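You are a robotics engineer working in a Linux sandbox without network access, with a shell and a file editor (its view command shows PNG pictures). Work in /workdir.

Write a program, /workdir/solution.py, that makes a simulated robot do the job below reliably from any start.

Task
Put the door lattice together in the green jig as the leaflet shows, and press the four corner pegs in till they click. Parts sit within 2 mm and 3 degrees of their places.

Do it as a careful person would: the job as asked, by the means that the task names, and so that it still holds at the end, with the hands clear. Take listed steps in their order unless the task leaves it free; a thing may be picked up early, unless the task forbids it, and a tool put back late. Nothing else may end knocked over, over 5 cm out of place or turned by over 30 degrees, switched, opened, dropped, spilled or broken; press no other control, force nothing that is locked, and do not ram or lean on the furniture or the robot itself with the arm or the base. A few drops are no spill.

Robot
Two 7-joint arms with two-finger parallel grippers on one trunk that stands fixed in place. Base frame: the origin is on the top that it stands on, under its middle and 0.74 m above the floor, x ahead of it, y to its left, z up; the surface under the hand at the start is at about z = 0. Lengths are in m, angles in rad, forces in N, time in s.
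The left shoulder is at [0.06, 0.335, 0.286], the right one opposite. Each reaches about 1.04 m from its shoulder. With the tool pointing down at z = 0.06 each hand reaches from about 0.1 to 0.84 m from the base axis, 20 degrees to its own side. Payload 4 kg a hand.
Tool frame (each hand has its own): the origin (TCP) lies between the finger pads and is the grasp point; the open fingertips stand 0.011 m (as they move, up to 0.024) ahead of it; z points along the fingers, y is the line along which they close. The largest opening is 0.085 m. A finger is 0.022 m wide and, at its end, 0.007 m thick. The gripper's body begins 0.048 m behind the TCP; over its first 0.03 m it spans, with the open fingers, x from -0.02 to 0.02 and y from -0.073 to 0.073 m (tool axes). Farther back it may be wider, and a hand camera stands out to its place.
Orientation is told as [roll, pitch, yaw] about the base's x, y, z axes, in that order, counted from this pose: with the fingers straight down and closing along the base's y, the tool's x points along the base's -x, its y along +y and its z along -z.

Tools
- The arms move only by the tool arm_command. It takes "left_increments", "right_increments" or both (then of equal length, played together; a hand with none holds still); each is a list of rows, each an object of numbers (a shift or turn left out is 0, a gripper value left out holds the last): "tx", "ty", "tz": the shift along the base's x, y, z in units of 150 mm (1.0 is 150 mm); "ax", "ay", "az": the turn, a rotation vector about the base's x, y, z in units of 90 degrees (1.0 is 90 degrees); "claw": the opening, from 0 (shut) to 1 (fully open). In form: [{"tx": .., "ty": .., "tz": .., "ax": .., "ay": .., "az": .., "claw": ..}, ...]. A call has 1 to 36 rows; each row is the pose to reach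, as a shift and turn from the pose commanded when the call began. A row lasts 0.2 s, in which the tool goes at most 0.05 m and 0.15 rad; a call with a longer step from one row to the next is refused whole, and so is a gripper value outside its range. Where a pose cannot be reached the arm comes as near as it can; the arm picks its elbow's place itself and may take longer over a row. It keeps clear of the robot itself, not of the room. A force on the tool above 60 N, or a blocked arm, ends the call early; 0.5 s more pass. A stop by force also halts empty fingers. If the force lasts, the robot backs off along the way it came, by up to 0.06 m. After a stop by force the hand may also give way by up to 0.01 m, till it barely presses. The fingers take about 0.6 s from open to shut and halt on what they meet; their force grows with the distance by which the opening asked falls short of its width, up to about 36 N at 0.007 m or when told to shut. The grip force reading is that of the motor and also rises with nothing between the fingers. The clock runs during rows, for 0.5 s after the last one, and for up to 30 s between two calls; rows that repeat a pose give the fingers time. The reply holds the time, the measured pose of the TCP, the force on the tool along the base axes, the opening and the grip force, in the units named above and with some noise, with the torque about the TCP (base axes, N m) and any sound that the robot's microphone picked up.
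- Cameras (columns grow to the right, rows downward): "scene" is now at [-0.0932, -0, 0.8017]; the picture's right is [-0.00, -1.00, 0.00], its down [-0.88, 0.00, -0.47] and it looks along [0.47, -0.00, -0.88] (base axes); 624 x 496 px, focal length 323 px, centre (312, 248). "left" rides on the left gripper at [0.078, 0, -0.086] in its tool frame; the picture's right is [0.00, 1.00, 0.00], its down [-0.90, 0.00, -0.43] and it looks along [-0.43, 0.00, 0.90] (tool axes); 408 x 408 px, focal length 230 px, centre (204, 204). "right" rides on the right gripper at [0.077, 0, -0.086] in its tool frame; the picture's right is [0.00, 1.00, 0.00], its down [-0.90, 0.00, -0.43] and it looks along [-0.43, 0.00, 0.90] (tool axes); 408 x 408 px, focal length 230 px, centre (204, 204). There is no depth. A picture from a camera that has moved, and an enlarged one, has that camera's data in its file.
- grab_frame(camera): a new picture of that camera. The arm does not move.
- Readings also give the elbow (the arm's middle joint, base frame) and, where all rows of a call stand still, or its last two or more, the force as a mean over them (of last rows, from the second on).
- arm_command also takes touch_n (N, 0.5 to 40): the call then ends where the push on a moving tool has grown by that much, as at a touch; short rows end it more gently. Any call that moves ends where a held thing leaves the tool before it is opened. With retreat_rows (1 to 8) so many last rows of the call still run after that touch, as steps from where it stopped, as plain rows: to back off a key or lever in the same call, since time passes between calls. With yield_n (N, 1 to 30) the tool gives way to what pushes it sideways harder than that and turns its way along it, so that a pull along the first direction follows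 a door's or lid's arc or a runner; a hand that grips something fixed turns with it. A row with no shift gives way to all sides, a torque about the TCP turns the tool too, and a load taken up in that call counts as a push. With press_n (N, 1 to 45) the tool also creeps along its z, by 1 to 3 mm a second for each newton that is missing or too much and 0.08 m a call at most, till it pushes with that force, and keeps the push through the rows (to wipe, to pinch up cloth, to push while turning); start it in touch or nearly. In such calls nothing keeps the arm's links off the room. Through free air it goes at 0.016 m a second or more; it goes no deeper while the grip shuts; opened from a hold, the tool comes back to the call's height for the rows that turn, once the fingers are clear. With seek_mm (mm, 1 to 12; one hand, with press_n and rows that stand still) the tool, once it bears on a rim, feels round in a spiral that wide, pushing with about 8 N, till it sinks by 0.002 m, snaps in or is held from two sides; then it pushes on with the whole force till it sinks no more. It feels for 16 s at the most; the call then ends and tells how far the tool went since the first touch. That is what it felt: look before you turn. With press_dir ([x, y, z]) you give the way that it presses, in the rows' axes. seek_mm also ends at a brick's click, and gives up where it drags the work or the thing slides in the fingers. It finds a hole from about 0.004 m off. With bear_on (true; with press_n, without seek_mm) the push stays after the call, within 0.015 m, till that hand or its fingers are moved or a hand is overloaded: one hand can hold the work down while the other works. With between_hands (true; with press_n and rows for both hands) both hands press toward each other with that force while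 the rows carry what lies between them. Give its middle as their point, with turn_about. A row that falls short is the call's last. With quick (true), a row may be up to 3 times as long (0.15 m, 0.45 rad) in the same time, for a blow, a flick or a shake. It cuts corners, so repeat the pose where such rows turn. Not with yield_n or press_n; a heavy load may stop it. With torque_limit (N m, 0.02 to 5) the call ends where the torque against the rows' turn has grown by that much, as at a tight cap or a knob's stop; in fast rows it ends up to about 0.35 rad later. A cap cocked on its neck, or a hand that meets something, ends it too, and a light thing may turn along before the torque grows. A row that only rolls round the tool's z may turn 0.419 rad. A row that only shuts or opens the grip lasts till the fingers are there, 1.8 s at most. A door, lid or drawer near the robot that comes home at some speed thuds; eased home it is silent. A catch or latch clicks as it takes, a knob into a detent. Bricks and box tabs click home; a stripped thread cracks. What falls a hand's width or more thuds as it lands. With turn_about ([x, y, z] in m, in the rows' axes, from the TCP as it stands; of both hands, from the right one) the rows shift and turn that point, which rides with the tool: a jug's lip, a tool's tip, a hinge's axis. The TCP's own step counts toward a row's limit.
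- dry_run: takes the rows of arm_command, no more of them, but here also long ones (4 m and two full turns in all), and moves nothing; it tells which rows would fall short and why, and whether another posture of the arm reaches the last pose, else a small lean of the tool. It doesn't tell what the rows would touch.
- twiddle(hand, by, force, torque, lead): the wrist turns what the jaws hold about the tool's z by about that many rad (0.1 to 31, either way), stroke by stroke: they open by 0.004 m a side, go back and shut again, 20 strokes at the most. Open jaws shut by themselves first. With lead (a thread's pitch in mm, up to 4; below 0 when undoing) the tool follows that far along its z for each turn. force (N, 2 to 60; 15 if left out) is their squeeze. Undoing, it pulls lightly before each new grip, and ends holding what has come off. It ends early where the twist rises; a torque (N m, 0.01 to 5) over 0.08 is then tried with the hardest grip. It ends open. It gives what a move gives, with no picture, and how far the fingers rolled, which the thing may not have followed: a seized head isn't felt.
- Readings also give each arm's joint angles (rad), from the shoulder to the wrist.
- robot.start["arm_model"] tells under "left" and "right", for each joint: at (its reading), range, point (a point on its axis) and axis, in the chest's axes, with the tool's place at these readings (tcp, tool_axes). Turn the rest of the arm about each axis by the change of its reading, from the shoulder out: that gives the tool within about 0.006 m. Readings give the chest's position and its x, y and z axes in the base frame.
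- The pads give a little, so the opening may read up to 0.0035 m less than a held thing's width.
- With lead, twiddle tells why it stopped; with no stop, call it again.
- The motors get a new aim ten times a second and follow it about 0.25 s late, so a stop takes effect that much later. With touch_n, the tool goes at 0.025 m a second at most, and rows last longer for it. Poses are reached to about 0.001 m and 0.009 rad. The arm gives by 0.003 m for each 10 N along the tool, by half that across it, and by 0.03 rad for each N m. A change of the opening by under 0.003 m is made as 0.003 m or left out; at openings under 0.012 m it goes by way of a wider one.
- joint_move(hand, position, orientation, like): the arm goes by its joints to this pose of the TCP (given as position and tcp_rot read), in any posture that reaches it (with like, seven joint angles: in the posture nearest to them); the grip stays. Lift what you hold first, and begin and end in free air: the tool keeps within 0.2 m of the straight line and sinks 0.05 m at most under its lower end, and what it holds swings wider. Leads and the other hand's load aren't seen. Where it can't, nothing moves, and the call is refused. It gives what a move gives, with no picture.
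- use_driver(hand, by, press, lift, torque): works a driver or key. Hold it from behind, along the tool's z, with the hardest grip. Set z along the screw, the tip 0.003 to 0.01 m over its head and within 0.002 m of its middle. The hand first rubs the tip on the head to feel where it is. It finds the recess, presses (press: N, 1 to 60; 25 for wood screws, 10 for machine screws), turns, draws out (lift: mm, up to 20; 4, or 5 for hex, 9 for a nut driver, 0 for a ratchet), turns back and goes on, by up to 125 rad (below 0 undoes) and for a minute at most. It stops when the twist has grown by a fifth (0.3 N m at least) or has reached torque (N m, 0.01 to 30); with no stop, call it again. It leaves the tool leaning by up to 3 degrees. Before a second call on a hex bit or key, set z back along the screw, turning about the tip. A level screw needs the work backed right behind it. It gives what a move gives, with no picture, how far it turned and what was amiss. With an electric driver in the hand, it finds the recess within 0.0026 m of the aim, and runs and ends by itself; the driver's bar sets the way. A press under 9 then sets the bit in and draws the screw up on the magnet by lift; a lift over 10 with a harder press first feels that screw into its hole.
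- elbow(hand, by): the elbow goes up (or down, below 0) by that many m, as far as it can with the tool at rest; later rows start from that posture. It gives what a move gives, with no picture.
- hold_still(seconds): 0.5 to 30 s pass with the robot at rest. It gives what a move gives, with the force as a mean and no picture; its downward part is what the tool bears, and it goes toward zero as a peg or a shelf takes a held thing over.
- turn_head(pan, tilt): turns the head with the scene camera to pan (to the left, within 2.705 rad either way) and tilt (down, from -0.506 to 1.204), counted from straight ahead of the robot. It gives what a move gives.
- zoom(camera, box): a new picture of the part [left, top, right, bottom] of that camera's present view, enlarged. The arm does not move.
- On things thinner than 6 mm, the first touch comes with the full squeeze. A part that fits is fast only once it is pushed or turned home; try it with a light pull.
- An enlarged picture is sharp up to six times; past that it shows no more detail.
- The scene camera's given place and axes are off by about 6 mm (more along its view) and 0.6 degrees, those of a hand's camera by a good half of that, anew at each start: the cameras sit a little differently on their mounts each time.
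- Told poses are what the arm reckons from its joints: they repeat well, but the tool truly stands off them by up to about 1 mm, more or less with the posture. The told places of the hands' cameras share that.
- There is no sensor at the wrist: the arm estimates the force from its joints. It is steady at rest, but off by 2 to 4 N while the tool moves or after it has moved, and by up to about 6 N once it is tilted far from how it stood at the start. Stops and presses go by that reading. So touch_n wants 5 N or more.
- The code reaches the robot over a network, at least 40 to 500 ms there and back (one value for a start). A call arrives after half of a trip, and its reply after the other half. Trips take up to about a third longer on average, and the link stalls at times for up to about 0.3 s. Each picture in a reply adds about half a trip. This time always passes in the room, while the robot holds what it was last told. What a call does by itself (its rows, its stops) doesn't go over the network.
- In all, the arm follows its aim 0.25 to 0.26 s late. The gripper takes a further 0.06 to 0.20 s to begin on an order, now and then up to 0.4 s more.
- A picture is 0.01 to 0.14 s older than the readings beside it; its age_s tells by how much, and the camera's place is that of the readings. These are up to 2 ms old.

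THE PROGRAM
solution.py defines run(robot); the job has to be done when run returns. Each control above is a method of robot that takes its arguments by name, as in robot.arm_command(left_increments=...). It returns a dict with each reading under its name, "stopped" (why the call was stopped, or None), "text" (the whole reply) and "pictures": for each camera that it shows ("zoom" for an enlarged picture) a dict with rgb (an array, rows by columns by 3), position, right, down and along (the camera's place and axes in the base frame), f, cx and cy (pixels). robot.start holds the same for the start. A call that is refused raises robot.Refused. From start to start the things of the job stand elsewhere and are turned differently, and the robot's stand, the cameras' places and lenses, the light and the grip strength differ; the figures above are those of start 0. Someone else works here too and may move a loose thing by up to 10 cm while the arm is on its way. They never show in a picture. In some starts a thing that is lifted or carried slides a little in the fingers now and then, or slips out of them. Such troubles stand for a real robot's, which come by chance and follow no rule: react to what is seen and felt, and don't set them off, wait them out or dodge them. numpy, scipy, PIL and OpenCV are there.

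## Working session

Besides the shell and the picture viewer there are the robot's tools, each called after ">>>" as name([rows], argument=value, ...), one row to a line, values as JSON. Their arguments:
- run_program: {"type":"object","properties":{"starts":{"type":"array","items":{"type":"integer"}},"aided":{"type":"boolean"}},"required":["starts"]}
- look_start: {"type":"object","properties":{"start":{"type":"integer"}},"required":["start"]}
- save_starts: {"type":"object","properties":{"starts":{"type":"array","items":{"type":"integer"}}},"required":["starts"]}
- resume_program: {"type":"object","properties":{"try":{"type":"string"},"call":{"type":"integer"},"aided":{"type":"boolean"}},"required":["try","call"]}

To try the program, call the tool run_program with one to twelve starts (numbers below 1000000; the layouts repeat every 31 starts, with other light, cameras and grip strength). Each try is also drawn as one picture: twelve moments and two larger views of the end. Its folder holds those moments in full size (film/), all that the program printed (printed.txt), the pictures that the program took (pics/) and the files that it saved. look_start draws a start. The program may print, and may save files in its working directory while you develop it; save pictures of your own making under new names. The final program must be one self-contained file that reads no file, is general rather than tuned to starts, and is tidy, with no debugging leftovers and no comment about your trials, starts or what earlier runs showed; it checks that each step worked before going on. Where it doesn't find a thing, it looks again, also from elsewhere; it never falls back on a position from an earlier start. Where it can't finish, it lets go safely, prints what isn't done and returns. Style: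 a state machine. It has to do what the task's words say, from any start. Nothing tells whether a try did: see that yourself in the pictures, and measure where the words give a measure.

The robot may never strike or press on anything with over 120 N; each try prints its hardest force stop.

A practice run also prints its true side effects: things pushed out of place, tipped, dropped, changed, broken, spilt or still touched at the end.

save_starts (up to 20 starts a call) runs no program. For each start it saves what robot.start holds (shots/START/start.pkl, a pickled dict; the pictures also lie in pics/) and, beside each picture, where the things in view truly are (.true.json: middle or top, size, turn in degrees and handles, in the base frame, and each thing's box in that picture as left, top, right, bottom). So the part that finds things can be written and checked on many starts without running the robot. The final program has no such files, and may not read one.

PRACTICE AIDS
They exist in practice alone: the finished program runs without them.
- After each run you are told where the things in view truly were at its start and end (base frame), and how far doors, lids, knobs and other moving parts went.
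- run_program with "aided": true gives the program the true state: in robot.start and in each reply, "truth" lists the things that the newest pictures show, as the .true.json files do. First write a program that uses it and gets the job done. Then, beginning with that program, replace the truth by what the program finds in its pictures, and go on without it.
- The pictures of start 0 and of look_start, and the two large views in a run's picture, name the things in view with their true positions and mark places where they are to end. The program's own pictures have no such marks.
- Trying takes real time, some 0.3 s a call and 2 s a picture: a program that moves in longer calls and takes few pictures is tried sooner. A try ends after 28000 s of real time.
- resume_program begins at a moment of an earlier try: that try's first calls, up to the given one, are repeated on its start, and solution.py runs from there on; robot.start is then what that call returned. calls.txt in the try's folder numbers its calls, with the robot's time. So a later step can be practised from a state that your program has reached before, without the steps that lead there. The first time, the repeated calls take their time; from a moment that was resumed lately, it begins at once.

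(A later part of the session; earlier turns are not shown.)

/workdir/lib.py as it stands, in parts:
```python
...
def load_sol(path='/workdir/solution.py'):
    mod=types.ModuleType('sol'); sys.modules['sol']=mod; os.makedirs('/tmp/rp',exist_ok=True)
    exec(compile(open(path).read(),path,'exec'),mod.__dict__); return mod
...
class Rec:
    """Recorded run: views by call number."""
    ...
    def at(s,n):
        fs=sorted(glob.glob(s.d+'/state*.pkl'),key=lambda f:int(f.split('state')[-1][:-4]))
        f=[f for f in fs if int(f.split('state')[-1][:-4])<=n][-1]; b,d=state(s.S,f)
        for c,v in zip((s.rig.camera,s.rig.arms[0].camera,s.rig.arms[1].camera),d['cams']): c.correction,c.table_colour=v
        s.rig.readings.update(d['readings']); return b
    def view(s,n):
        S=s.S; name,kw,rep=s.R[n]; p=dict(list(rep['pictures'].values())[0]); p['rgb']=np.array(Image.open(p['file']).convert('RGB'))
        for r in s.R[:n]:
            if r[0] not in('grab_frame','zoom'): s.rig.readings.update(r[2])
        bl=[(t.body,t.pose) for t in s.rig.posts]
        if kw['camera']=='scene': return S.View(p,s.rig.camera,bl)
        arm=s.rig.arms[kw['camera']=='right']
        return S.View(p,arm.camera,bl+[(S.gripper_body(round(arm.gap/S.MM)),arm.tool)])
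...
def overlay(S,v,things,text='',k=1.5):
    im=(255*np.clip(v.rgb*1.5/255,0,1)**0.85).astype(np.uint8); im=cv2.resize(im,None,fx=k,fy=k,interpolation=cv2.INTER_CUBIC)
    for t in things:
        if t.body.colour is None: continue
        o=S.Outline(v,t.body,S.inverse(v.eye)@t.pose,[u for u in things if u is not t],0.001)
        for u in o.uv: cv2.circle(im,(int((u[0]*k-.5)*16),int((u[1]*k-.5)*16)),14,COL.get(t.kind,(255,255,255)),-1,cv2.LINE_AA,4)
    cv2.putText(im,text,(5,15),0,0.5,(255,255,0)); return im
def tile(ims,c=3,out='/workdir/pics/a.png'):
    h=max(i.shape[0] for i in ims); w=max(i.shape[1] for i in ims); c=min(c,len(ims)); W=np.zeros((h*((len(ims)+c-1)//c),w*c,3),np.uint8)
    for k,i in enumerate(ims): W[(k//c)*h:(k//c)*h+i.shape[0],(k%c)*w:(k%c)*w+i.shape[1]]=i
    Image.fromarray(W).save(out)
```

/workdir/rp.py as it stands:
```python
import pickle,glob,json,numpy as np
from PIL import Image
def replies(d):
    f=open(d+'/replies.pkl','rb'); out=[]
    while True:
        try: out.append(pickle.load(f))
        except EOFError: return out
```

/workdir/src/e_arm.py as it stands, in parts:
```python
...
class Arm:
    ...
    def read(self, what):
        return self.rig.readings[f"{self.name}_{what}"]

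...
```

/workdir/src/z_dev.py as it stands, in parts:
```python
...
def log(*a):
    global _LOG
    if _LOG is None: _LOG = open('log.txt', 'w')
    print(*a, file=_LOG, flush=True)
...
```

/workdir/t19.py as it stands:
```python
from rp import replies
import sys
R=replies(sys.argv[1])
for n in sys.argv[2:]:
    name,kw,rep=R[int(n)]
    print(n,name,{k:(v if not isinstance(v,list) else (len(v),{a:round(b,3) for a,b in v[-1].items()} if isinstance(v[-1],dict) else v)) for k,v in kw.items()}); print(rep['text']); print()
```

View /workdir/pics/a.png

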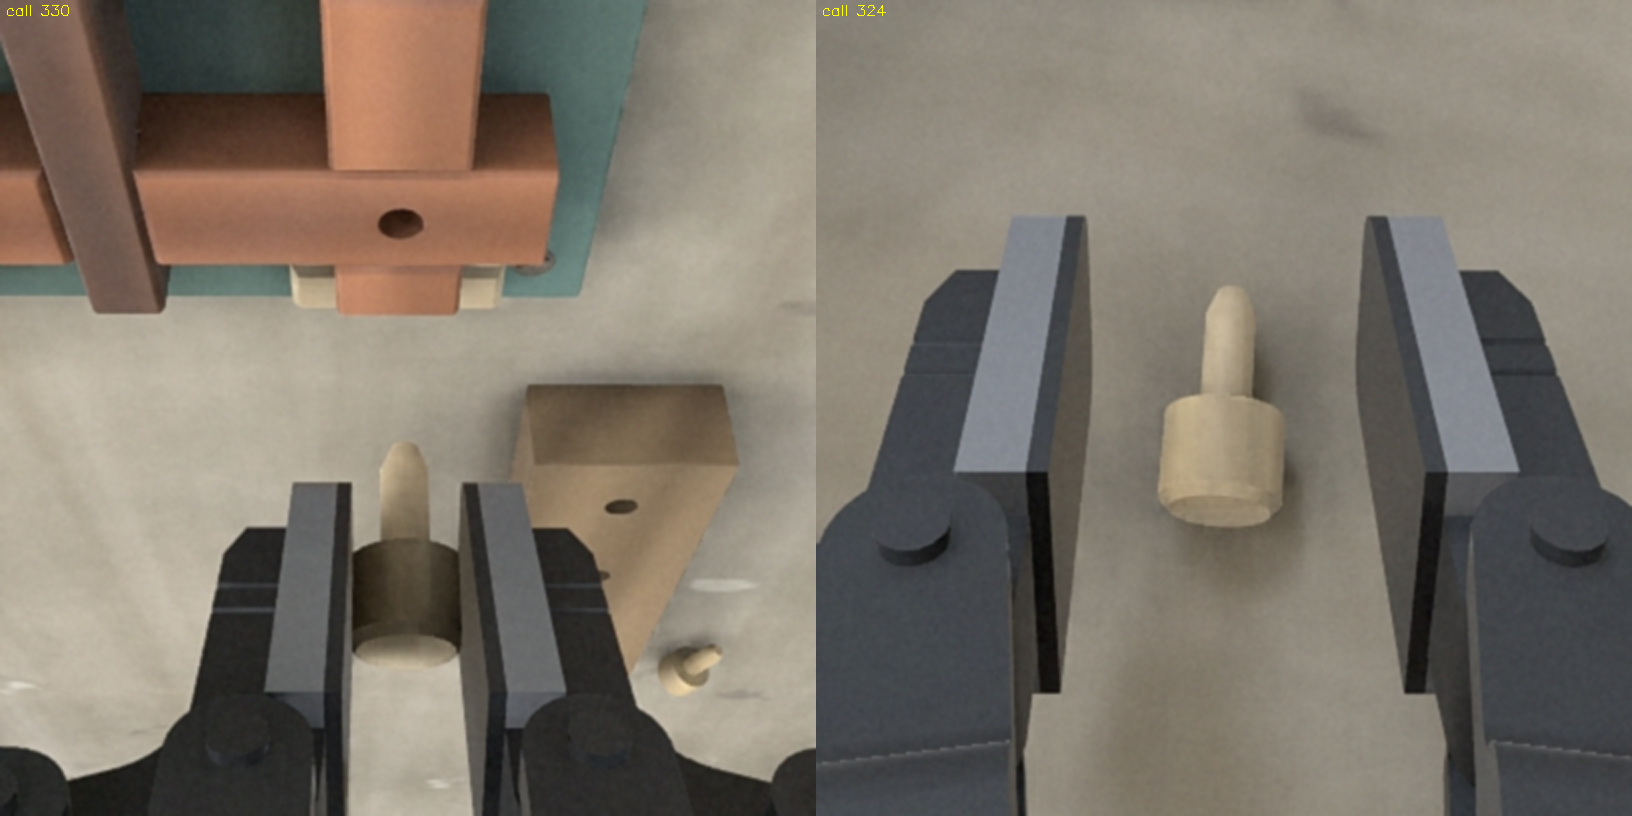

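View /workdir/runs/015_start9/film.png

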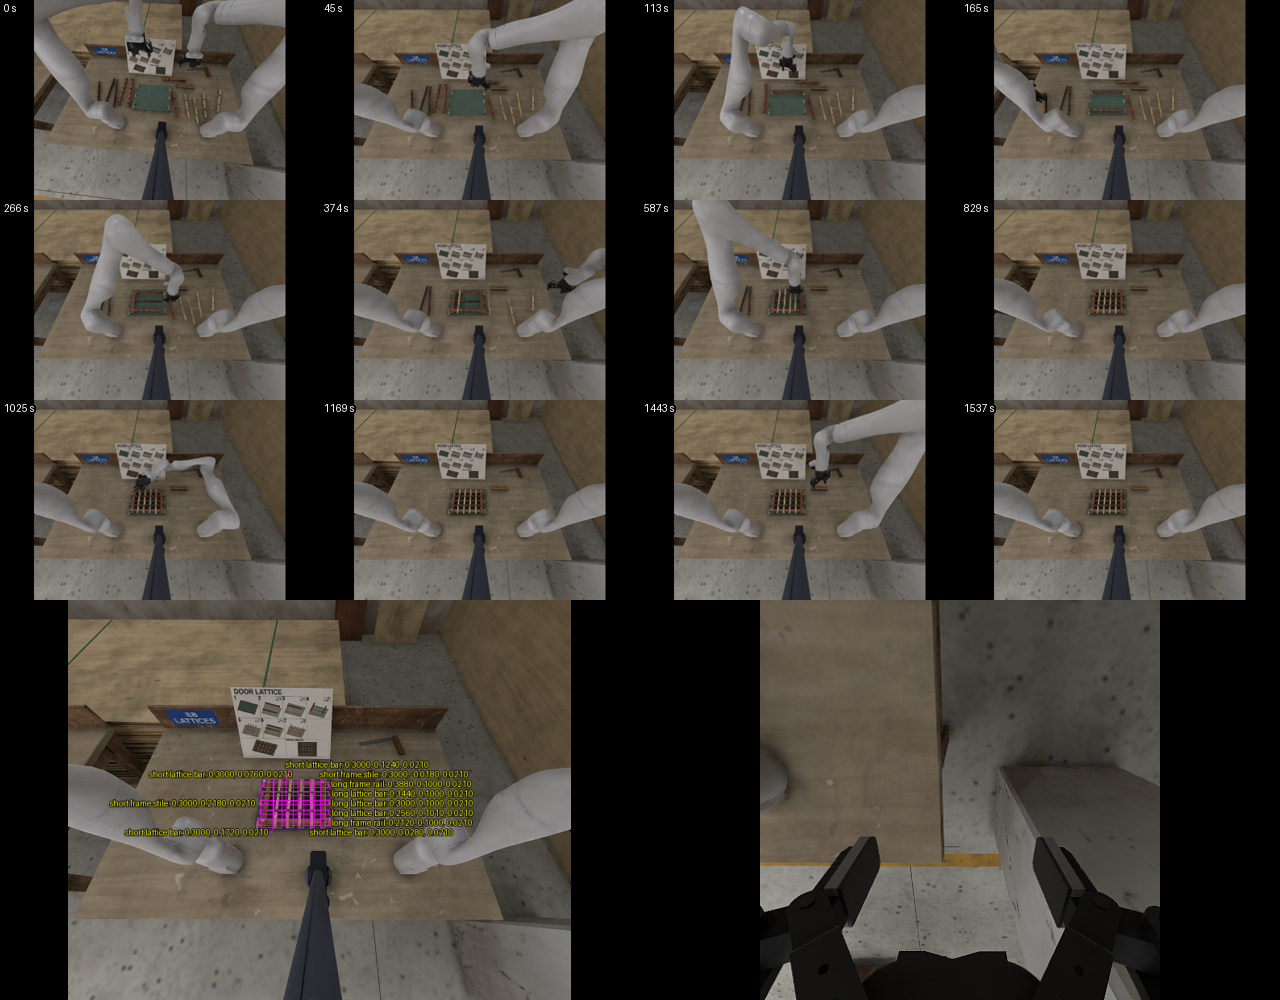

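```bash
cd /workdir && grep -n "slipped" runs/015_start9/log.txt; awk 'NR>=690 && NR<=735' runs/015_start9/log.txt | cut -c1-220
```

```text
255:TROUBLE a short lattice bar slipped out of the fingers
605:TROUBLE a corner peg slipped out of the fingers
   travel right [ 330.16 -118.75  208.62] [135.  10.   0.] 22 miss 0.4 None
   pic 447 grab_frame
   seen blockU(440,-179,11 q0.95) pegS(338,-120,7 q0.79) pegS(449,-92,7 q0.71)
STATE choose t 998 tries 2
   saved 447
   errand right pegS(338,-120,7 q0.79) carry [118. -88.  30.] cost 0.59 open 26 [135.37 -22.5    0.  ] [-5.08  0.   24.46]
STATE take t 998 tries 2
   travel right [ 347.55 -129.75   57.75] [135.37 -22.5    0.  ] 8 miss 0.6 None
   pic 449 zoom
   pre [ 2.08  0.89  0.   -0.    0.   -3.52] [0.08 0.04 0.   0.   0.   4.24] 1.00 97
   down -0.45080910309316935 0.49548247171013393 [1.9, -0.2, -1.4]
   grip 14.1 26.1 [2.1, -0.1, -1.3]
STATE carry t 1012 tries 2
   travel right [397.2  201.97  97.66] [-59.7   67.6    0.13] 45 miss 0.6 None
   pic 455 zoom
   likeliest pegU(387,220,86 q1.00) -0.01 pegU(387,220,86 q1.00) -0.00 pegU(387,220,86 q0.98) 0.00 pegS(386,222,91 q0.97) 0.33
   turned (array([0.  , 0.01, 0.  ]), np.float64(1.0))
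   free [ 2.13  0.2  -0.2   0.53 -7.09  2.14] [0.39 0.06 0.55 9.53 8.33 6.75] 1.00 55
   held [  1.83   0.18   0.21   0.72 -11.18   1.68] [0.34 0.06 0.48 9.34 8.09 6.09] 0.98 55
   jig [ 0.19 -0.4   0.17  0.17 -0.02 -6.14] [0.27 0.28 0.61 1.96 1.97 1.66] 0.96 73
STATE insert t 1022 tries 2
   pic 458 zoom
   jig [-0.18  0.19  0.1   0.11 -0.04 -0.25] [0.22 0.2  0.33 0.99 0.99 1.54] 1.00 56
   insert 6.776666157178111 [-0.08 -0.03  1.22] [0.3, -2.8, 3.3]
STATE press_peg t 1034 tries 2
   travel right [387.72 218.73 111.06] [-59.87   0.     0.  ] 12 miss 0.4 None
   pic 466 zoom
   jig [-0.03  0.29 -0.29 -0.48  0.31  2.19] [0.21 0.16 0.43 1.85 1.95 1.48] 0.96 147
   measure peg [118. -88.  30.] [ 0.34  0.26  8.92  0.   -0.05  8.92] [ 0.25  0.15  0.62 17.2  23.28  0.  ] 1.00 62
   travel right [387.44 219.21  85.78] [-59.87   0.     0.  ] 2 miss 0.6 None
   call 468 arm_command | stopped in row 11 (right hand): the force on the tool changed by as much as was asked; the commanded pose now lies on the row's line, as far along as the tool got | ["right joints allow a turn a
   press 14 -0.8786829378279598 [ 0.36  0.49 -0.88] [1.1, 1.1, 1.6] 2
   pic 470 zoom
   jig [-0.06 -0.11 -0.18 -0.38  0.26  0.24] [0.21 0.15 0.42 1.85 1.94 1.48] 0.98 147
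   measure peg [118. -88.  30.] [ 0.19  0.25  0.11  0.02 -0.02  0.11] [ 0.26  0.16  0.69 17.29 23.47  0.  ] 1.00 60
STATE choose t 1042 tries 0
   saved 470
   errand left pegS(449,-92,7 q0.71) lay_down None cost 4.59 open 39 [81.78  0.    0.  ] [ 7.   -2.5  17.71]
STATE approach t 1042 tries 0
   travel right [ 100.  -655.   260.7] [180.   0.   0.] 48 miss 0.9 None
   travel left [460.93 -47.57 178.09] [81.78 10.   -0.  ] 37 miss 0.7 None
   pic 476 grab_frame
   seen pegS(450,-90,7 q0.96)
STATE choose t 1075 tries 1
   saved 476
   errand left pegS(450,-90,7 q0.96) lay_down None cost 4.89 open 39 [86.46  0.    0.  ] [ 1.02 -2.28 17.71]
```

```bash
cd /workdir && awk 'NR>=570 && NR<=650' runs/015_start9/log.txt | cut -c1-260
```

```text
   pic 365 grab_frame
   jig [-0.56  0.38 -0.15  0.13 -0.19  0.25] [0.2  0.32 0.36 1.98 1.95 1.73] 0.88 73
   jig [ 0.21 -0.76  0.39 -0.26 -0.12 -0.6 ] [0.16 0.23 0.37 1.81 1.78 1.2 ] 0.70 159
   measure dark [ 0. 44. 21.] [ 0.33  0.21  0.4   0.33 -0.62  0.39] [0.34 0.1  0.3  2.94 4.01 1.31] 0.87 177
STATE choose t 709 tries 0
   saved 365
   errand left pegS(456,-355,7 q0.62) carry [-118.  -88.   30.] cost 1.88 open 26 [-10.7 -26.   -0. ] [-4.94  0.   25.38]
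STATE approach t 709 tries 0
   travel left [ 482.25 -268.8   165.79] [79.3 25.   0. ] 18 miss 1.0 None
   pic 367 grab_frame
   seen pegS(447,-356,7 q1.00) pegS(250,-392,7 q0.83)
STATE choose t 723 tries 1
   saved 367
   errand right pegS(250,-392,7 q0.83) carry [118.  88.  30.] cost 0.35 open 26 [112.38 -22.5    0.  ] [-5.08  0.   24.46]
STATE take t 723 tries 1
   travel left [100.  655.  260.7] [180.   0.   0.] 56 miss 1.0 None
   travel right [ 254.86 -404.7    57.75] [112.38 -22.5    0.  ] 17 miss 0.4 None
   pic 372 zoom
   pre [  0.63  -1.19   0.     0.    -0.   -18.58] [0.09 0.03 0.   0.   0.   4.28] 1.00 90
   down 0.14919208234932466 0.18139173399360284 [0.9, 0.0, -0.4]
   grip 14.1 25.2 [1.0, 0.1, -0.4]
STATE carry t 754 tries 1
   travel right [231.47 215.49  97.42] [-9.66 67.43  0.18] 57 miss 1.3 None
   pic 378 zoom
   likeliest pegU(210,219,85 q1.00) -0.01 pegU(210,219,85 q1.00) -0.01 pegU(210,219,86 q0.94) 0.11 pegS(207,220,89 q1.00) 0.34
   turned (array([-0.01,  0.1 , -0.  ]), np.float64(1.0))
   free [   2.72    0.77    1.01   -1.06 -102.44   -7.26] [0.41 0.07 0.59 9.67 7.84 7.13] 1.00 56
   held [   2.62    0.77    1.13   -1.88 -101.87   -5.63] [0.35 0.07 0.49 9.52 7.33 6.34] 1.00 56
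   jig [ 0.15 -0.05  0.45  0.15  0.54 -7.91] [0.73 0.42 0.63 1.97 1.97 5.36] 1.00 60
STATE insert t 767 tries 1
   pic 381 zoom
   jig [ 0.07 -0.06  0.08  0.05  0.08  0.01] [0.45 0.25 0.33 1.   1.   3.32] 0.98 50
   call 386 arm_command | stopped in row 4 (right hand): the force on the tool changed by as much as was asked; the commanded pose now lies on the row's line, as far along as the tool got | ["right joints allow a turn about the tool's z of: [5.236, -1.396]", "
   insert 0.8864178974914219 [0.23 0.16 7.11] [0.8, -1.4, 1.9]
   call 387 arm_command | stopped in row 3 (right hand): the held thing left the tool; the commanded pose is now the measured one | ["right joints allow a turn about the tool's z of: [5.411, -1.396]", 'the right tool went since the first touch: [0.0002, 0.001,
TROUBLE a corner peg slipped out of the fingers
STATE recover t 779 tries 2
STATE comb t 781 tries 2
   travel right [ 100.  -655.   260.7] [180.   0.   0.] 80 miss 0.6 None
   travel left [353.16 198.57 197.66] [150. -10.   0.] 19 miss 0.5 None
   pic 394 grab_frame
   travel left [195.27 364.96 251.99] [180.  10.   0.] 10 miss 0.7 None
   pic 396 grab_frame
   travel left [235.94  71.5  197.66] [120. -10.   0.] 14 miss 0.6 None
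   elbow left [ 0.34  0.4  -0.86  1.92  0.31  1.15 -0.29] [ 0.8   0.29 -0.23  1.93  0.08  1.11 -0.02]
   pic 399 grab_frame
   jig [-0.01 -0.97 -0.04 -0.02 -0.01  8.5 ] [0.31 0.36 0.63 1.96 1.97 2.63] 0.69 96
   jig [ 1.12  0.71 -0.32 -0.29 -0.2   0.95] [0.41 0.3  0.57 1.95 1.97 2.72] 0.97 96
   jig [-0.78  0.34 -0.49 -0.08 -0.05  0.34] [0.2  0.26 0.33 1.84 1.94 1.89] 0.62 122
   measure peg [118.  88.  30.] [0. 0. 6. 0. 0. 6.] [ 0.4  0.4  6.  30.  30.   0. ] 0.00 58
   rod red 0 0.0
   rod pale 0 0.0
   astray [212.7  222.16  44.82] 3
STATE choose t 815 tries 2
   saved 399
   errand right pegS(447,-356,7 q1.00) carry [118.  88.  30.] cost 0.35 open 26 [156.36 -22.5    0.  ] [-5.08  0.   24.46]
STATE approach t 815 tries 2
   travel left [100.  655.  260.7] [180.   0.   0.] 24 miss 0.8 None
   travel right [ 396.04 -338.36  148.62] [156.36  10.     0.  ] 16 miss 0.9 None
   pic 403 grab_frame
   seen pegS(447,-355,7 q1.00)
STATE choose t 836 tries 3
   saved 403
   errand right pegS(447,-355,7 q1.00) carry [118.  88.  30.] cost 0.35 open 26 [155.17 -22.5    0.  ] [-5.08 -0.   24.46]
STATE take t 836 tries 3
   travel right [ 459.77 -360.65   57.75] [155.17 -22.5    0.  ] 8 miss 0.6 None
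   pic 405 zoom
   pre [-0.76  0.57  0.   -0.   -0.   52.04] [0.08 0.04 0.   0.   0.   4.28] 1.00 96
   down 0.04919201946991872 0.49819182944864054 [1.0, -1.7, -1.4]
   grip 14.1 25.4 [0.9, -1.0, -0.3]
STATE carry t 851 tries 3
   travel right [231.34 215.34  97.69] [-9.02 67.6   0.58] 49 miss 1.2 None
   pic 411 zoom
   likeliest pegU(211,219,85 q0.98) 0.05 pegU(211,219,85 q0.96) 0.06 pegS(208,219,89 q0.95) 0.34 pegS(208,219,89 q0.95) 0.35
   turned (array([-0.01,  0.  , -0.  ]), np.float64(0.9824561403508771))
   free [  1.53   1.19  -0.87  -3.33  -2.18 -15.96] [0.49 0.07 0.68 9.58 7.66 7.04] 0.98 57
   held [  1.12   1.18  -0.31  -5.66  -6.62 -12.77] [0.38 0.06 0.53 9.39 7.04 6.18] 0.96 57
   jig [ -0.12  -0.58   0.54   0.21   0.6  -10.14] [0.64 0.35 0.63 1.96 1.97 4.48] 0.95 78
STATE insert t 862 tries 3
   pic 415 zoom
   jig [-0.03  0.02  0.1   0.06  0.09 -0.76] [0.38 0.19 0.34 0.99 1.   2.67] 0.96 74
```

```bash
cd /workdir && cat > t27.py <<'E'
from lib import *
S=load_sol(); r=Rec(S,'/workdir/runs/015_start9'); b=r.at(378)
ims=[overlay(S,r.view(n),[], 'call %d'%n,1.5) for n in (378,381,394,396,399,411)]
tile(ims)
E
python3 t27.py; python3 t19.py runs/015_start9 385 386 387 | cut -c1-700
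```

```text
385 arm_command {'right_increments': (2, {'tx': 0.0, 'ty': 0.003, 'tz': -0.0, 'ax': 0.001, 'ay': 0.003, 'az': -0.006})}
t: 775.0
left_position: [0.0997, 0.6553, 0.2609]
left_tcp_rot: [0.003, -0.003, -3.142]
left_contact_force: [-1.7, -0.9, 0.5]
left_wrist_torque: [0.18, -0.21, -0.03]
left_finger_gap: 0.0851
left_grasp_force: 0.0
left_joint angles: [-1.393, 0.103, 0.063, 1.908, -0.003, 1.134, 1.457]
left_elbow: [0.0621, 0.3741, 0.704]
right_position: [0.2355, 0.2144, 0.0597]
right_tcp_rot: [-0.021, 1.283, -0.201]
right_contact_force: [0.2, -1.1, 0.2]
right_wrist_torque: [-0.34, 0.25, -0.47]
right_finger_gap: 0.0131
right_grasp_force: 26.2
right_joint angles: [0.541, 1.738, -1.361, 0.667, 0.264, 1.66, 1.866]
right_elbow: [0.422, -0.125, 0.222]
right joints allow a turn about the tool's z of: [5.236, -1.396]
chest position: [0.0, 0.0, 0.2857]
chest axes: [[1.0, 0.0, 0.0], [0.0, 1.0, 0.0], [0.0, 0.0, 1.0]]
head pan, tilt: [0.0, 1.086]

386 arm_command {'right_increments': (5, {'tx': 0.0, 'ty': 0.002, 'tz': -0.074, 'ax': 0.0, 'ay': -0.003, 'az': 0.001}), 'touch_n': 7}
t: 776.5
left_position: [0.0997, 0.6553, 0.2609]
left_tcp_rot: [0.003, -0.003, -3.142]
left_contact_force: [-1.7, -1.0, 0.4]
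left_wrist_torque: [0.18, -0.21, -0.04]
left_finger_gap: 0.0851
left_grasp_force: 0.1
left_joint angles: [-1.393, 0.103, 0.063, 1.908, -0.003, 1.134, 1.457]
left_elbow: [0.0621, 0.3741, 0.704]
right_position: [0.2358, 0.2148, 0.0557]
right_tcp_rot: [-0.006, 1.267, -0.192]
right_contact_force: [0.8, -1.4, 1.9]
right_wrist_torque: [-0.34, -0.07, -0.32]
right_finger_gap: 0.0131
right_grasp_force: 25.7
right_joint angles: [0.534, 1.735, -1.354, 0.684, 0.271, 1.639, 1.868]
right_elbow: [0.423, -0.127, 0.2241]
right joints allow a turn about the tool's z of: [5.236, -1.396]
chest position: [0.0, 0.0, 0.2857]
chest axes: [[1.0, 0.0, 0.0], [0.0, 1.0, 0.0], [0.0, 0.0, 1.0]]
head pan, tilt: [0.0, 1.086]
stopped in row 4 (right hand): the force on the tool changed by as much as was asked; the commanded pose now lies on the row's line, as far along as the tool got

387 arm_command {'right_increments': (3, {'tx': 0.0, 'ty': 0.0, 'tz': 0.0, 'ax': 0.0, 'ay': 0.0, 'az': 0.0}), 'press_n': 8, 'seek_mm': 3, 'press_dir': (3, [0, 0, -1])}
t: 779.3
left_position: [0.0997, 0.6552, 0.2609]
left_tcp_rot: [0.003, -0.003, -3.142]
left_contact_force: [-1.8, -1.2, 0.4]
left_mean force: [-1.73, -0.97, 0.39]
left_wrist_torque: [0.23, -0.17, -0.08]
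left_finger_gap: 0.0851
left_grasp_force: 0.1
left_joint angles: [-1.393, 0.103, 0.063, 1.908, -0.003, 1.134, 1.457]
left_elbow: [0.0621, 0.3741, 0.704]
right_position: [0.2358, 0.2166, 0.055]
right_tcp_rot: [0.004, 1.258, -0.204]
right_contact_force: [0.7, -1.6, 0.9]
right_mean force: [-0.31, -2.17, 6.73]
right_wrist_torque: [-0.64, -0.02, -0.41]
right_finger_gap: 0.0
right_grasp_force: 21.0
right_joint angles: [0.515, 1.728, -1.347, 0.724, 0.269, 1.595, 1.859]
right_elbow: [0.4282, -0.1341, 0.2259]
right joints allow a turn about the tool's z of: [5.411, -1.396]
the right tool went since the first touch: [0.0002, 0.001, -0.0003]
chest position: [0.0, 0.0, 0.2857]
chest axes: [[1.0, 0.0, 0.0], [0.0, 1.0, 0.0], [0.0, 0.0, 1.0]]
head pan, tilt: [0.0, 1.086]
stopped in row 3 (right hand): the held thing left the tool; the commanded pose is now the measured one
```

View /workdir/pics/a.png

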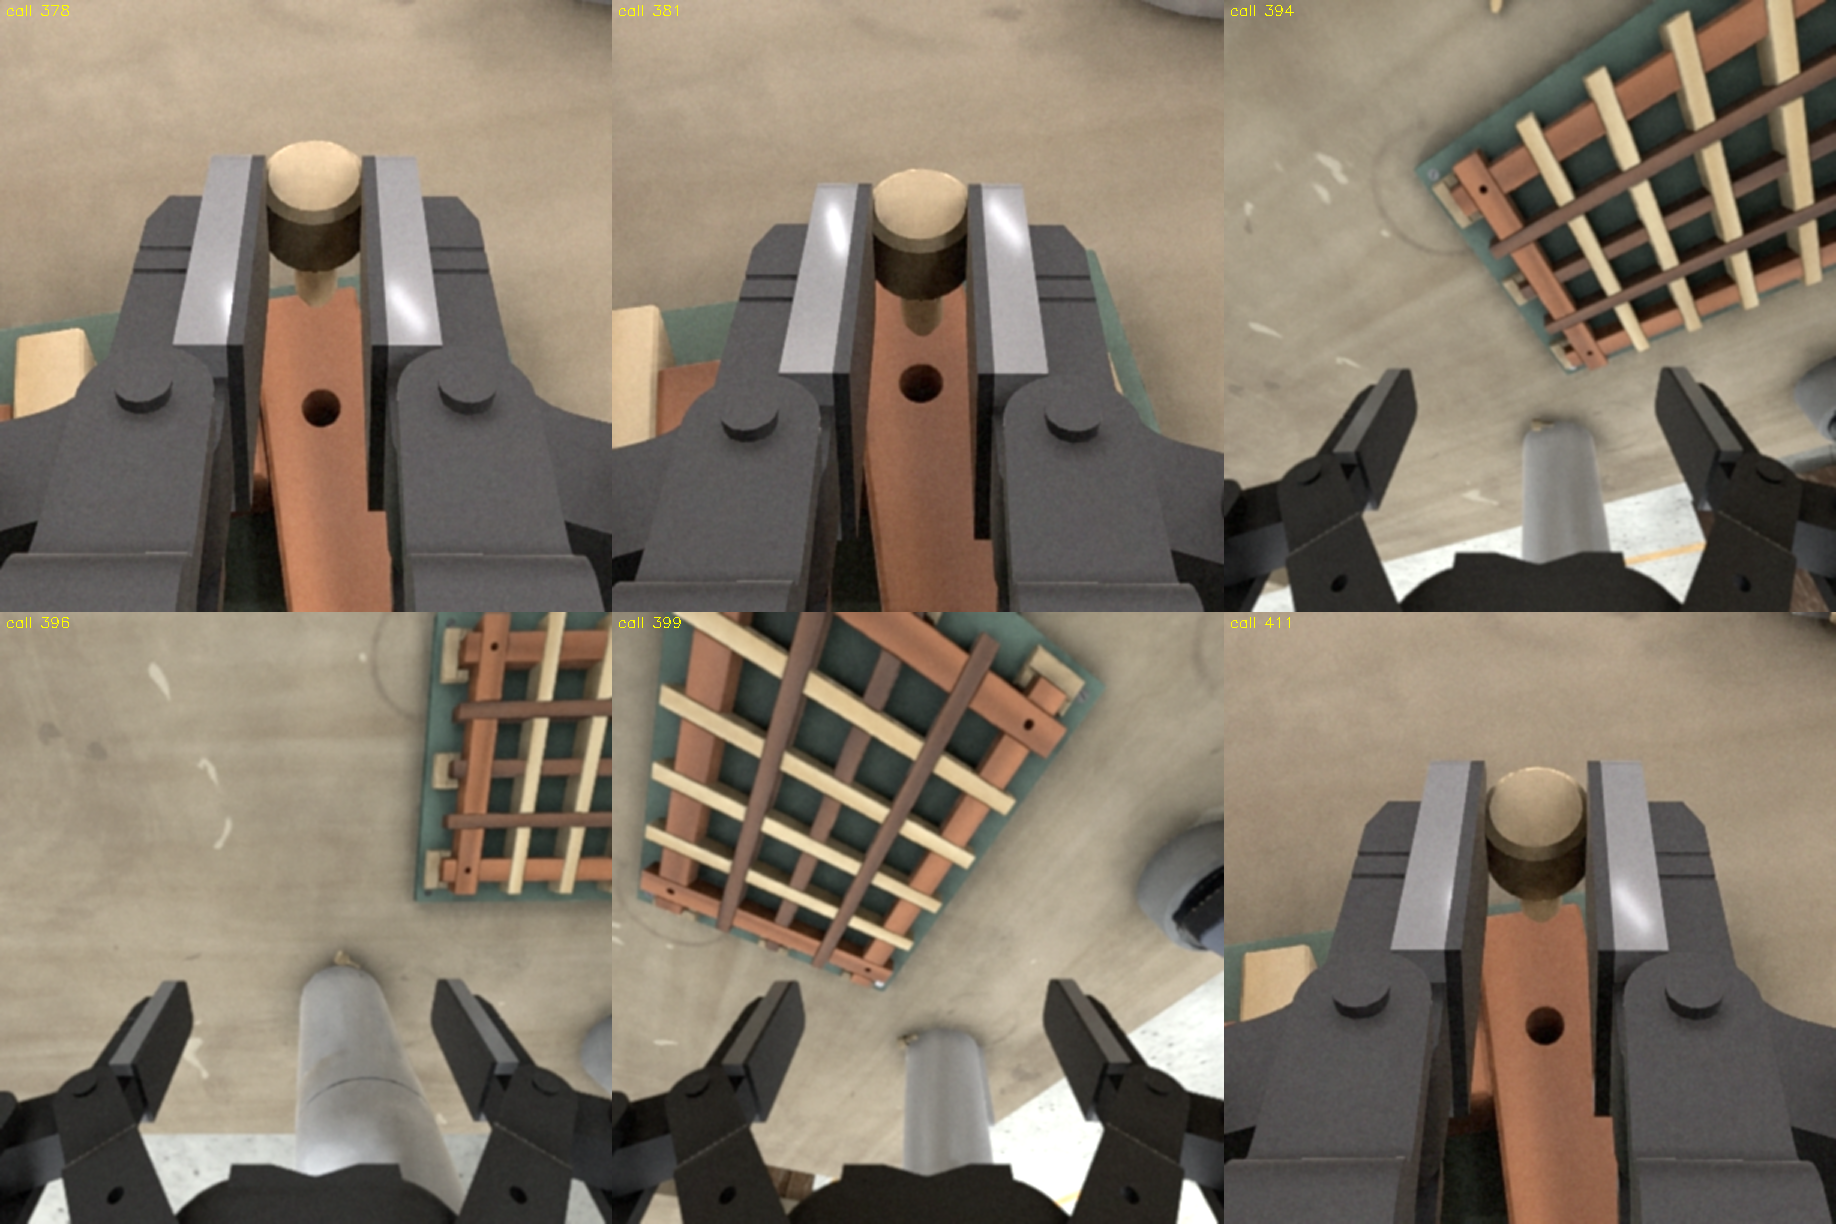

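```bash
cd /workdir && cat > t28.py <<'E'
import glob,re
for d in sorted(glob.glob('runs/01[2-9]_*')+glob.glob('runs/02*')):
    try: L=open(d+'/log.txt').read().split('\n')
    except: continue
    e=''
    for i,l in enumerate(L):
        if l.startswith('   errand'): e=l
        if l.startswith('STATE carry') and 'peg' in e:
            blk=[]
            for m in L[i+1:]:
                if m.startswith('STATE') and m.split()[1] not in('insert',): break
                blk.append(m)
            g=lambda k:' '.join(re.sub(r'\s+',' ',m.strip()[len(k):])[:60] for m in blk if m.startswith('   '+k))
            held=re.findall(r'\[([^\]]*)\]',g('held'))
            t=re.findall(r'\[([^\]]*)\]',e)[-2].split()[1]
            tu=re.findall(r'\[([^\]]*)\]',g('turned'))
            h=held[0].split() if held else None
            print(d[5:],'tilt',t,'| turned',tu[0].split(',')[1] if tu else '-','| held',h and (h[0],h[1],h[2],h[4]),'| ins',g('insert')[:5],'seek',g('seek')[:5],'deep',g('deeper')[:5],[m for m in blk if m.startswith('TROUBLE')])
E
python3 t28.py; grep -h "slipped" runs/01[2-5]_*/log.txt | sort | uniq -c
```

```text
012_start0 tilt -25. | turned - | held None | ins  seek  deep  ['TROUBLE the right hand did not get to its pose (no way leads there)']
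012_start0 tilt -20. | turned - | held ('-1.04', '-0.19', '-1.42', '7.85') | ins  6.77 seek  deep  []
012_start0 tilt -20. | turned - | held ('-0.43', '0.39', '-0.93', '-2.99') | ins  5.30 seek  deep  10.5 []
012_start0 tilt -20. | turned - | held ('1.85', '-0.07', '0.13', '-7.93') | ins  4.57 seek  deep  7.27 []
012_start0 tilt -20. | turned - | held ('0.96', '-0.27', '-1.83', '-15.83') | ins  5.87 seek  deep  9.27 []
012_start1 tilt -20. | turned - | held ('0.45', '-0.39', '-0.88', '-10.2') | ins  5.23 seek  deep  6.23 []
012_start1 tilt -20. | turned - | held ('-0.82', '0.21', '-1.01', '-13.01') | ins  5.97 seek  deep  10.3 []
012_start1 tilt -25. | turned - | held ('0.2', '-0.68', '0.04', '-4.79') | ins  5.13 seek  deep  10.0 []
012_start1 tilt -20. | turned - | held ('1.54', '-0.49', '-0.1', '-15.26') | ins  4.94 seek  deep  7.54 []
012_start10 tilt -20. | turned - | held ('-0.08', '0.19', '-0.19', '3.64') | ins  5.31 seek  deep  9.61 []
012_start10 tilt -20. | turned - | held ('2.', '0.25', '1.03', '-5.09') | ins  5.60 seek  deep  8.80 []
012_start10 tilt -20. | turned - | held ('0.19', '-0.02', '-0.66', '-3.34') | ins  6.17 seek  deep  []
012_start10 tilt -20. | turned - | held ('3.05', '-0.53', '1.52', '-11.05') | ins  5.66 seek  deep  7.56 []
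012_start11 tilt -20. | turned - | held ('0.32', '0.32', '-0.33', '-3.78') | ins  7.05 seek  deep  []
012_start11 tilt -25. | turned - | held ('0.08', '0.15', '0.25', '-3.48') | ins  6.23 seek  deep  []
012_start11 tilt -20. | turned - | held ('0.14', '0.76', '-0.49', '-12.54') | ins  5.68 seek  deep  8.68 []
012_start11 tilt -20. | turned - | held ('1.69', '-0.21', '0.53', '-10.08') | ins  6.36 seek  deep  []
012_start12 tilt -20. | turned - | held ('1.37', '0.1', '0.29', '-20.7') | ins  3.29 seek  deep  3.59 []
012_start12 tilt -20. | turned - | held ('0.17', '0.27', '-0.44', '-29.13') | ins  0.32 seek  9.72 deep  []
012_start12 tilt -20. | turned - | held ('1.58', '-0.09', '-0.06', '-14.11') | ins  0.25 seek  10.6 deep  []
012_start12 tilt -20. | turned - | held ('1.51', '-0.16', '0.29', '-3.') | ins  6.18 seek  deep  []
012_start12 tilt -20. | turned - | held ('1.48', '-1.28', '-0.05', '-6.74') | ins  7.20 seek  deep  []
012_start13 tilt -20. | turned - | held ('1.72', '-0.57', '0.72', '-6.01') | ins  4.70 seek  deep  6.30 []
012_start13 tilt -20. | turned - | held None | ins  seek  deep  ['TROUBLE the right hand did not get to its pose (no way leads there)']
012_start13 tilt -20. | turned - | held ('0.11', '1.13', '-0.05', '-13.27') | ins  3.32 seek  deep  7.42 []
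012_start13 tilt -20. | turned - | held ('1.6', '-0.28', '0.67', '3.01') | ins  6.65 seek  deep  []
012_start13 tilt -15. | turned - | held None | ins  seek  deep  ['TROUBLE the left hand did not get to its pose (no way leads there)']
012_start13 tilt -20. | turned - | held ('0.89', '-0.88', '0.09', '-18.77') | ins  6.13 seek  deep  []
012_start14 tilt -20. | turned - | held ('0.', '0.9', '0.46', '-18.58') | ins  5.59 seek  deep  7.09 []
012_start14 tilt -20. | turned - | held ('0.27', '0.5', '0.08', '-12.33') | ins  6.22 seek  deep  []
012_start14 tilt -20. | turned - | held ('1.22', '-0.28', '0.34', '-7.61') | ins  6.74 seek  deep  []
012_start14 tilt -20. | turned - | held ('1.8', '-0.05', '0.19', '-6.62') | ins  5.50 seek  deep  8.30 []
012_start2 tilt -20. | turned - | held ('0.5', '1.79', '0.43', '-9.69') | ins  -0.9 seek  8.78 deep  []
012_start2 tilt -20. | turned - | held ('0.64', '1.43', '0.1', '-7.67') | ins  -1.4 seek  6.23 deep  []
012_start2 tilt -20. | turned - | held ('-0.2', '0.33', '-0.71', '-9.83') | ins  6.75 seek  deep  []
012_start2 tilt -20. | turned - | held ('1.9', '0.08', '0.21', '-14.22') | ins  4.46 seek  deep  5.76 []
012_start4 tilt -20. | turned - | held ('0.75', '0.62', '-0.5', '-7.73') | ins  6.04 seek  deep  []
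012_start4 tilt -25. | turned - | held ('0.41', '0.07', '0.23', '-11.67') | ins  5.60 seek  deep  10.7 []
012_start4 tilt -20. | turned - | held ('1.44', '-0.76', '-0.41', '-16.52') | ins  5.34 seek  deep  8.64 []
012_start4 tilt -20. | turned - | held ('1.94', '-0.37', '-0.46', '-8.78') | ins  4.66 seek  deep  5.96 []
012_start6 tilt -20. | turned - | held ('0.74', '-0.53', '-1.1', '-13.48') | ins  5.70 seek  deep  7.80 []
012_start6 tilt -20. | turned - | held ('-0.13', '0.24', '0.15', '-7.29') | ins  7.22 seek  deep  []
012_start6 tilt -20. | turned - | held ('-0.62', '0.42', '-1.13', '7.29') | ins  4.62 seek  deep  9.72 []
012_start6 tilt -20. | turned - | held ('1.81', '-0.45', '0.34', '-9.15') | ins  5.00 seek  deep  5.40 []
012_start8 tilt -20. | turned - | held ('0.43', '-0.64', '-0.36', '-10.27') | ins  -0.3 seek  deep  ['TROUBLE a corner peg slipped out of the fingers']
012_start8 tilt -20. | turned - | held ('0.51', '0.01', '-0.39', '-7.98') | ins  6.22 seek  deep  []
012_start8 tilt -20. | turned - | held ('0.07', '-0.74', '-0.62', '1.11') | ins  6.14 seek  deep  []
012_start8 tilt -20. | turned - | held ('0.44', '0.38', '-0.11', '-12.64') | ins  5.25 seek  deep  5.35 []
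012_start8 tilt -20. | turned - | held ('1.47', '0.3', '-0.44', '-6.26') | ins  5.25 seek  deep  8.15 []
012_start9 tilt -20. | turned - | held ('1.13', '0.51', '-0.58', '-8.65') | ins  5.57 seek  deep  8.47 []
012_start9 tilt -25. | turned - | held ('1.17', '0.62', '0.11', '-1.36') | ins  5.06 seek  deep  10.0 []
012_start9 tilt -15. | turned - | held ('1.83', '0.71', '-0.23', '-7.72') | ins  7.50 seek  deep  []
013_start12 tilt -20. | turned  0.01 | held ('0.9', '0.68', '-0.39', '-12.86') | ins  4.03 seek  deep  6.13 []
013_start12 tilt -20. | turned  0.29 | held None | ins  seek  deep  []
013_start12 tilt -20. | turned  0.03 | held ('0.2', '0.38', '0.14', '-20.44') | ins  5.96 seek  deep  8.86 []
013_start12 tilt -15. | turned  0. | held ('1.7', '0.02', '0.12', '-6.7') | ins  -2.9 seek  -0.0 deep  ['TROUBLE a peg does not go into its hole']
013_start12 tilt -20. | turned  0.01 | held ('0.39', '-0.02', '-0.75', '-17.6') | ins  4.88 seek  deep  6.18 []
013_start12 tilt -15. | turned  0. | held ('1.87', '0.08', '0.14', '-7.54') | ins  -2.6 seek  -1.7 deep  ['TROUBLE a peg does not go into its hole']
013_start12 tilt -20. | turned  0.01 | held ('1.82', '-0.07', '0.02', '-12.41') | ins  5.87 seek  deep  8.47 []
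013_start15 tilt -20. | turned  0. | held ('0.23', '-0.5', '-1.01', '-6.13') | ins  5.35 seek  deep  6.65 []
013_start15 tilt -20. | turned  0. | held ('-0.23', '0.81', '-0.64', '-4.32') | ins  4.65 seek  deep  9.75 []
013_start15 tilt -20. | turned  0. | held ('-0.27', '-0.33', '0.61', '-1.41') | ins  6.43 seek  deep  []
013_start15 tilt -20. | turned  0.01 | held ('2.3', '-0.28', '0.24', '-11.47') | ins  5.41 seek  deep  7.91 []
013_start3 tilt -20. | turned  0.  | held ('0.58', '-0.42', '-0.27', '-4.57') | ins  4.65 seek  deep  7.95 []
013_start3 tilt -25. | turned  -0.01 | held ('0.82', '-0.62', '-0.8', '0.87') | ins  6.27 seek  deep  []
013_start3 tilt -20. | turned  -0.  | held ('0.86', '0.1', '-0.53', '-1.83') | ins  5.39 seek  deep  8.59 []
013_start3 tilt -20. | turned  0.01 | held ('1.52', '-0.41', '-0.05', '-15.') | ins  5.43 seek  deep  8.03 []
013_start5 tilt -20. | turned  0.01 | held ('-0.21', '0.19', '-1.07', '-13.11') | ins  5.98 seek  deep  8.08 []
013_start5 tilt -20. | turned  -0. | held ('-0.83', '0.45', '-0.91', '1.51') | ins  5.11 seek  deep  10.1 []
013_start5 tilt -20. | turned  0. | held ('-0.29', '-0.5', '-0.76', '-2.79') | ins  seek  deep  ['TROUBLE a corner peg slipped out of the fingers']
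013_start5 tilt -20. | turned  0.01 | held ('0.91', '0.34', '0.31', '-8.17') | ins  4.58 seek  deep  9.68 []
013_start5 tilt -20. | turned  0.01 | held ('1.17', '-0.52', '0.13', '-11.19') | ins  5.26 seek  deep  7.76 []
013_start7 tilt -20. | turned  0.  | held ('0.06', '0.46', '-0.59', '-5.85') | ins  5.40 seek  deep  8.90 []
013_start7 tilt -25. | turned  0. | held ('-0.26', '1.07', '-0.03', '-1.14') | ins  4.95 seek  deep  10.2 []
013_start7 tilt -20. | turned  0.01 | held ('0.45', '-0.3', '-0.38', '-8.7') | ins  6.07 seek  deep  []
013_start7 tilt -15. | turned  0.01 | held ('1.57', '-0.57', '0.14', '-8.48') | ins  -2.9 seek  -0.6 deep  ['TROUBLE a peg does not go into its hole']
013_start7 tilt -20. | turned  0.01 | held ('1.1', '0.6', '-0.09', '-10.81') | ins  5.89 seek  deep  6.29 []
013_start9 tilt -20. | turned  0.  | held ('1.06', '0.89', '-0.19', '-10.07') | ins  6.66 seek  deep  []
015_start12 tilt -22.5 | turned  0.39 | held None | ins  seek  deep  []
015_start12 tilt -22.5 | turned  0. | held ('-0.83', '0.15', '-0.06', '-1.34') | ins  5.69 seek  deep  8.99 []
015_start12 tilt -22.5 | turned  0.01 | held ('0.77', '-0.47', '0.04', '-9.56') | ins  4.16 seek  deep  8.46 []
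015_start12 tilt -22.5 | turned  0.01 | held ('1.58', '-0.24', '0.48', '-10.91') | ins  5.50 seek  deep  9.40 []
015_start12 tilt -22.5 | turned  0. | held ('1.55', '0.15', '0.22', '-7.69') | ins  6.92 seek  deep  []
015_start34 tilt -22.5 | turned  0.01 | held ('0.65', '-0.51', '-1.5', '-14.97') | ins  5.77 seek  deep  9.57 []
015_start34 tilt -22.5 | turned  -0.12 | held ('-0.01', '0.07', '-1.01', '-23.09') | ins  6.18 seek  deep  []
015_start34 tilt -22.5 | turned  0.01 | held ('-0.21', '-0.96', '-1.75', '-24.56') | ins  7.67 seek  deep  []
015_start34 tilt -22.5 | turned  0.  | held ('2.04', '-0.44', '0.33', '-11.09') | ins  3.46 seek  deep  8.86 []
015_start40 tilt -22.5 | turned  0.  | held ('0.29', '-0.68', '-0.21', '-1.72') | ins  5.40 seek  deep  10.5 []
015_start40 tilt -26. | turned  0. | held ('0.04', '-0.28', '-0.45', '-8.33') | ins  6.13 seek  deep  []
015_start40 tilt -22.5 | turned  -0.17 | held None | ins  seek  deep  []
015_start40 tilt -22.5 | turned  0. | held ('0.28', '0.99', '0.13', '-2.25') | ins  5.63 seek  deep  9.43 []
015_start43 tilt -22.5 | turned  0.37 | held None | ins  seek  deep  []
015_start43 tilt -22.5 | turned  -0.  | held ('-1.26', '0.9', '-0.82', '3.27') | ins  7.53 seek  deep  []
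015_start43 tilt -22.5 | turned  0.01 | held ('-0.54', '0.69', '-1.19', '-8.15') | ins  4.89 seek  deep  9.09 []
015_start43 tilt -22.5 | turned  -0.15 | held None | ins  seek  deep  []
015_start43 tilt -22.5 | turned  0.01 | held ('0.07', '0.29', '0.01', '-9.11') | ins  6.19 seek  deep  []
015_start43 tilt -22.5 | turned  0. | held ('1.47', '-1.08', '-0.18', '-9.55') | ins  6.22 seek  deep  []
015_start44 tilt 60. | turned  -0.9 | held None | ins  seek  deep  []
015_start5 tilt -22.5 | turned  0.01 | held ('0.2', '-0.51', '-0.06', '-8.46') | ins  5.67 seek  deep  10.3 []
015_start5 tilt -22.5 | turned  -0.  | held ('-0.23', '-0.33', '-0.63', '3.52') | ins  4.58 seek  deep  9.88 []
015_start5 tilt -22.5 | turned  0.01 | held ('0.05', '0.47', '0.2', '-8.63') | ins  4.85 seek  deep  8.95 []
015_start5 tilt -22.5 | turned  -0. | held ('0.94', '-1.03', '0.13', '-6.98') | ins  6.78 seek  deep  []
015_start7 tilt -22.5 | turned  0. | held ('0.14', '0.47', '-0.33', '-2.23') | ins  5.70 seek  deep  10.3 []
015_start7 tilt -22.5 | turned  0. | held ('0.5', '0.68', '0.', '-3.92') | ins  5.61 seek  deep  10.5 []
015_start7 tilt -22.5 | turned  0. | held ('0.23', '-1.23', '-0.8', '-6.75') | ins  6.75 seek  deep  []
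015_start7 tilt -22.5 | turned  0.01 | held ('1.66', '0.14', '0.07', '-10.18') | ins  5.17 seek  deep  9.47 []
015_start9 tilt -22.5 | turned  0.1  | held ('2.62', '0.77', '1.13', '-101.87') | ins  0.88 seek  deep  ['TROUBLE a corner peg slipped out of the fingers']
015_start9 tilt -22.5 | turned  0.  | held ('1.12', '1.18', '-0.31', '-6.62') | ins  7.25 seek  deep  []
015_start9 tilt -22.5 | turned  0.01 | held ('1.83', '0.18', '0.21', '-11.18') | ins  6.77 seek  deep  []
015_start9 tilt -22.5 | turned  0.01 | held ('-0.64', '0.01', '-0.91', '-17.7') | ins  6.36 seek  deep  []
      5 TROUBLE a corner peg slipped out of the fingers
      1 TROUBLE a long frame rail slipped out of the fingers
      1 TROUBLE a long lattice bar slipped out of the fingers
      3 TROUBLE a short frame stile slipped out of the fingers
      7 TROUBLE a short lattice bar slipped out of the fingers
```

```bash
cd /workdir && for d in 013_start12 015_start12 015_start34 015_start40 015_start43 015_start44 015_start9; do grep -B3 -E "turned \(array\(\[[^,]*, *-?0\.(0[3-9]|[1-9])" runs/$d/log.txt | grep -E "pic|likeliest|turned" | sed "s/^/$d/" | cut -c1-200; done
```

```text
013_start12   pic 363 zoom
013_start12   likeliest pegU(436,168,85 q0.83) 0.05 pegU(436,167,86 q0.97) 0.09 pegU(436,167,86 q0.97) 0.09 pegU(436,167,86 q0.97) 0.09
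013_start12   turned (array([-0.01,  0.29, -0.  ]), np.float64(0.8333333333333334))
013_start12   pic 378 zoom
013_start12   likeliest pegU(436,170,83 q1.00) 0.02 pegU(436,170,83 q1.00) 0.02 pegU(435,170,83 q0.87) 0.07 pegU(436,169,86 q1.00) 0.13
013_start12   turned (array([-0.01,  0.03, -0.  ]), np.float64(1.0))
013_start12   pic 567 zoom
013_start12   likeliest pegU(262,-67,49 q0.72) 0.08 pegU(262,-67,51 q0.85) 0.29 pegU(262,-67,51 q0.80) 0.32 pegU(258,-68,51 q0.89) 0.51
013_start12   turned (array([ 0.  , -0.12,  0.  ]), np.float64(0.7222222222222222))
015_start12   pic 316 zoom
015_start12   likeliest pegU(262,167,87 q0.97) 0.06 pegU(262,167,87 q0.97) 0.06 pegU(261,167,86 q0.81) 0.06 pegU(262,167,87 q0.96) 0.06
015_start12   turned (array([-0.01,  0.39, -0.  ]), np.float64(0.9710144927536232))
015_start34   pic 337 zoom
015_start34   likeliest pegU(439,165,86 q0.87) 0.01 pegU(439,165,85 q0.89) 0.07 pegU(439,165,85 q0.88) 0.07 pegS(438,167,90 q0.90) 0.43
015_start34   turned (array([-0.  , -0.12,  0.  ]), np.float64(0.868421052631579))
015_start40   pic 441 zoom
015_start40   likeliest pegU(386,-19,84 q1.00) 0.16 pegU(386,-19,84 q1.00) 0.18 pegU(386,-19,82 q1.00) 0.19 pegS(387,-21,86 q1.00) 0.28
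015_start40   turned (array([ 0.  , -0.17, -0.  ]), np.float64(1.0))
015_start43   pic 307 zoom
015_start43   likeliest pegU(268,168,85 q0.99) 0.09 pegU(268,168,85 q0.99) 0.09 pegU(268,168,85 q0.99) 0.09 pegU(267,169,84 q0.85) 0.10
015_start43   turned (array([-0.  ,  0.37, -0.  ]), np.float64(0.9852941176470589))
015_start43   pic 395 zoom
015_start43   likeliest pegU(440,-68,87 q0.97) 0.11 pegU(440,-68,85 q0.94) 0.12 pegU(440,-68,85 q0.94) 0.12 pegS(439,-70,90 q0.97) 0.36
015_start43   turned (array([-0.  , -0.15, -0.  ]), np.float64(0.972972972972973))
015_start44   pic 330 zoom
015_start44   likeliest pegS(438,-72,86 q0.90) 0.10 pegU(438,-67,85 q1.00) 0.16 pegU(438,-67,85 q1.00) 0.16 pegU(438,-67,85 q1.00) 0.16
015_start44   turned (array([-0. , -0.9,  0. ]), np.float64(0.9))
015_start9   pic 378 zoom
015_start9   likeliest pegU(210,219,85 q1.00) -0.01 pegU(210,219,85 q1.00) -0.01 pegU(210,219,86 q0.94) 0.11 pegS(207,220,89 q1.00) 0.34
015_start9   turned (array([-0.01,  0.1 , -0.  ]), np.float64(1.0))
```

```bash
cd /workdir && cat > t27.py <<'E'
from lib import *
S=load_sol(); ims=[]
for d,n in [('013_start12',363),('013_start12',378),('015_start12',316),('015_start34',337),('015_start40',441),('015_start43',307),('015_start43',395),('015_start9',378)]:
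    r=Rec(S,'/workdir/runs/'+d); b=r.at(n); v=r.view(n); im=overlay(S,v,[], '%s %d'%(d,n),1.5)
    ims.append(im[60:500,100:512].copy()); cv2.putText(ims[-1],'%s %d'%(d,n),(5,15),0,0.5,(255,255,0))
tile(ims,4)
E
python3 t27.py
```

```text
(no output)
```

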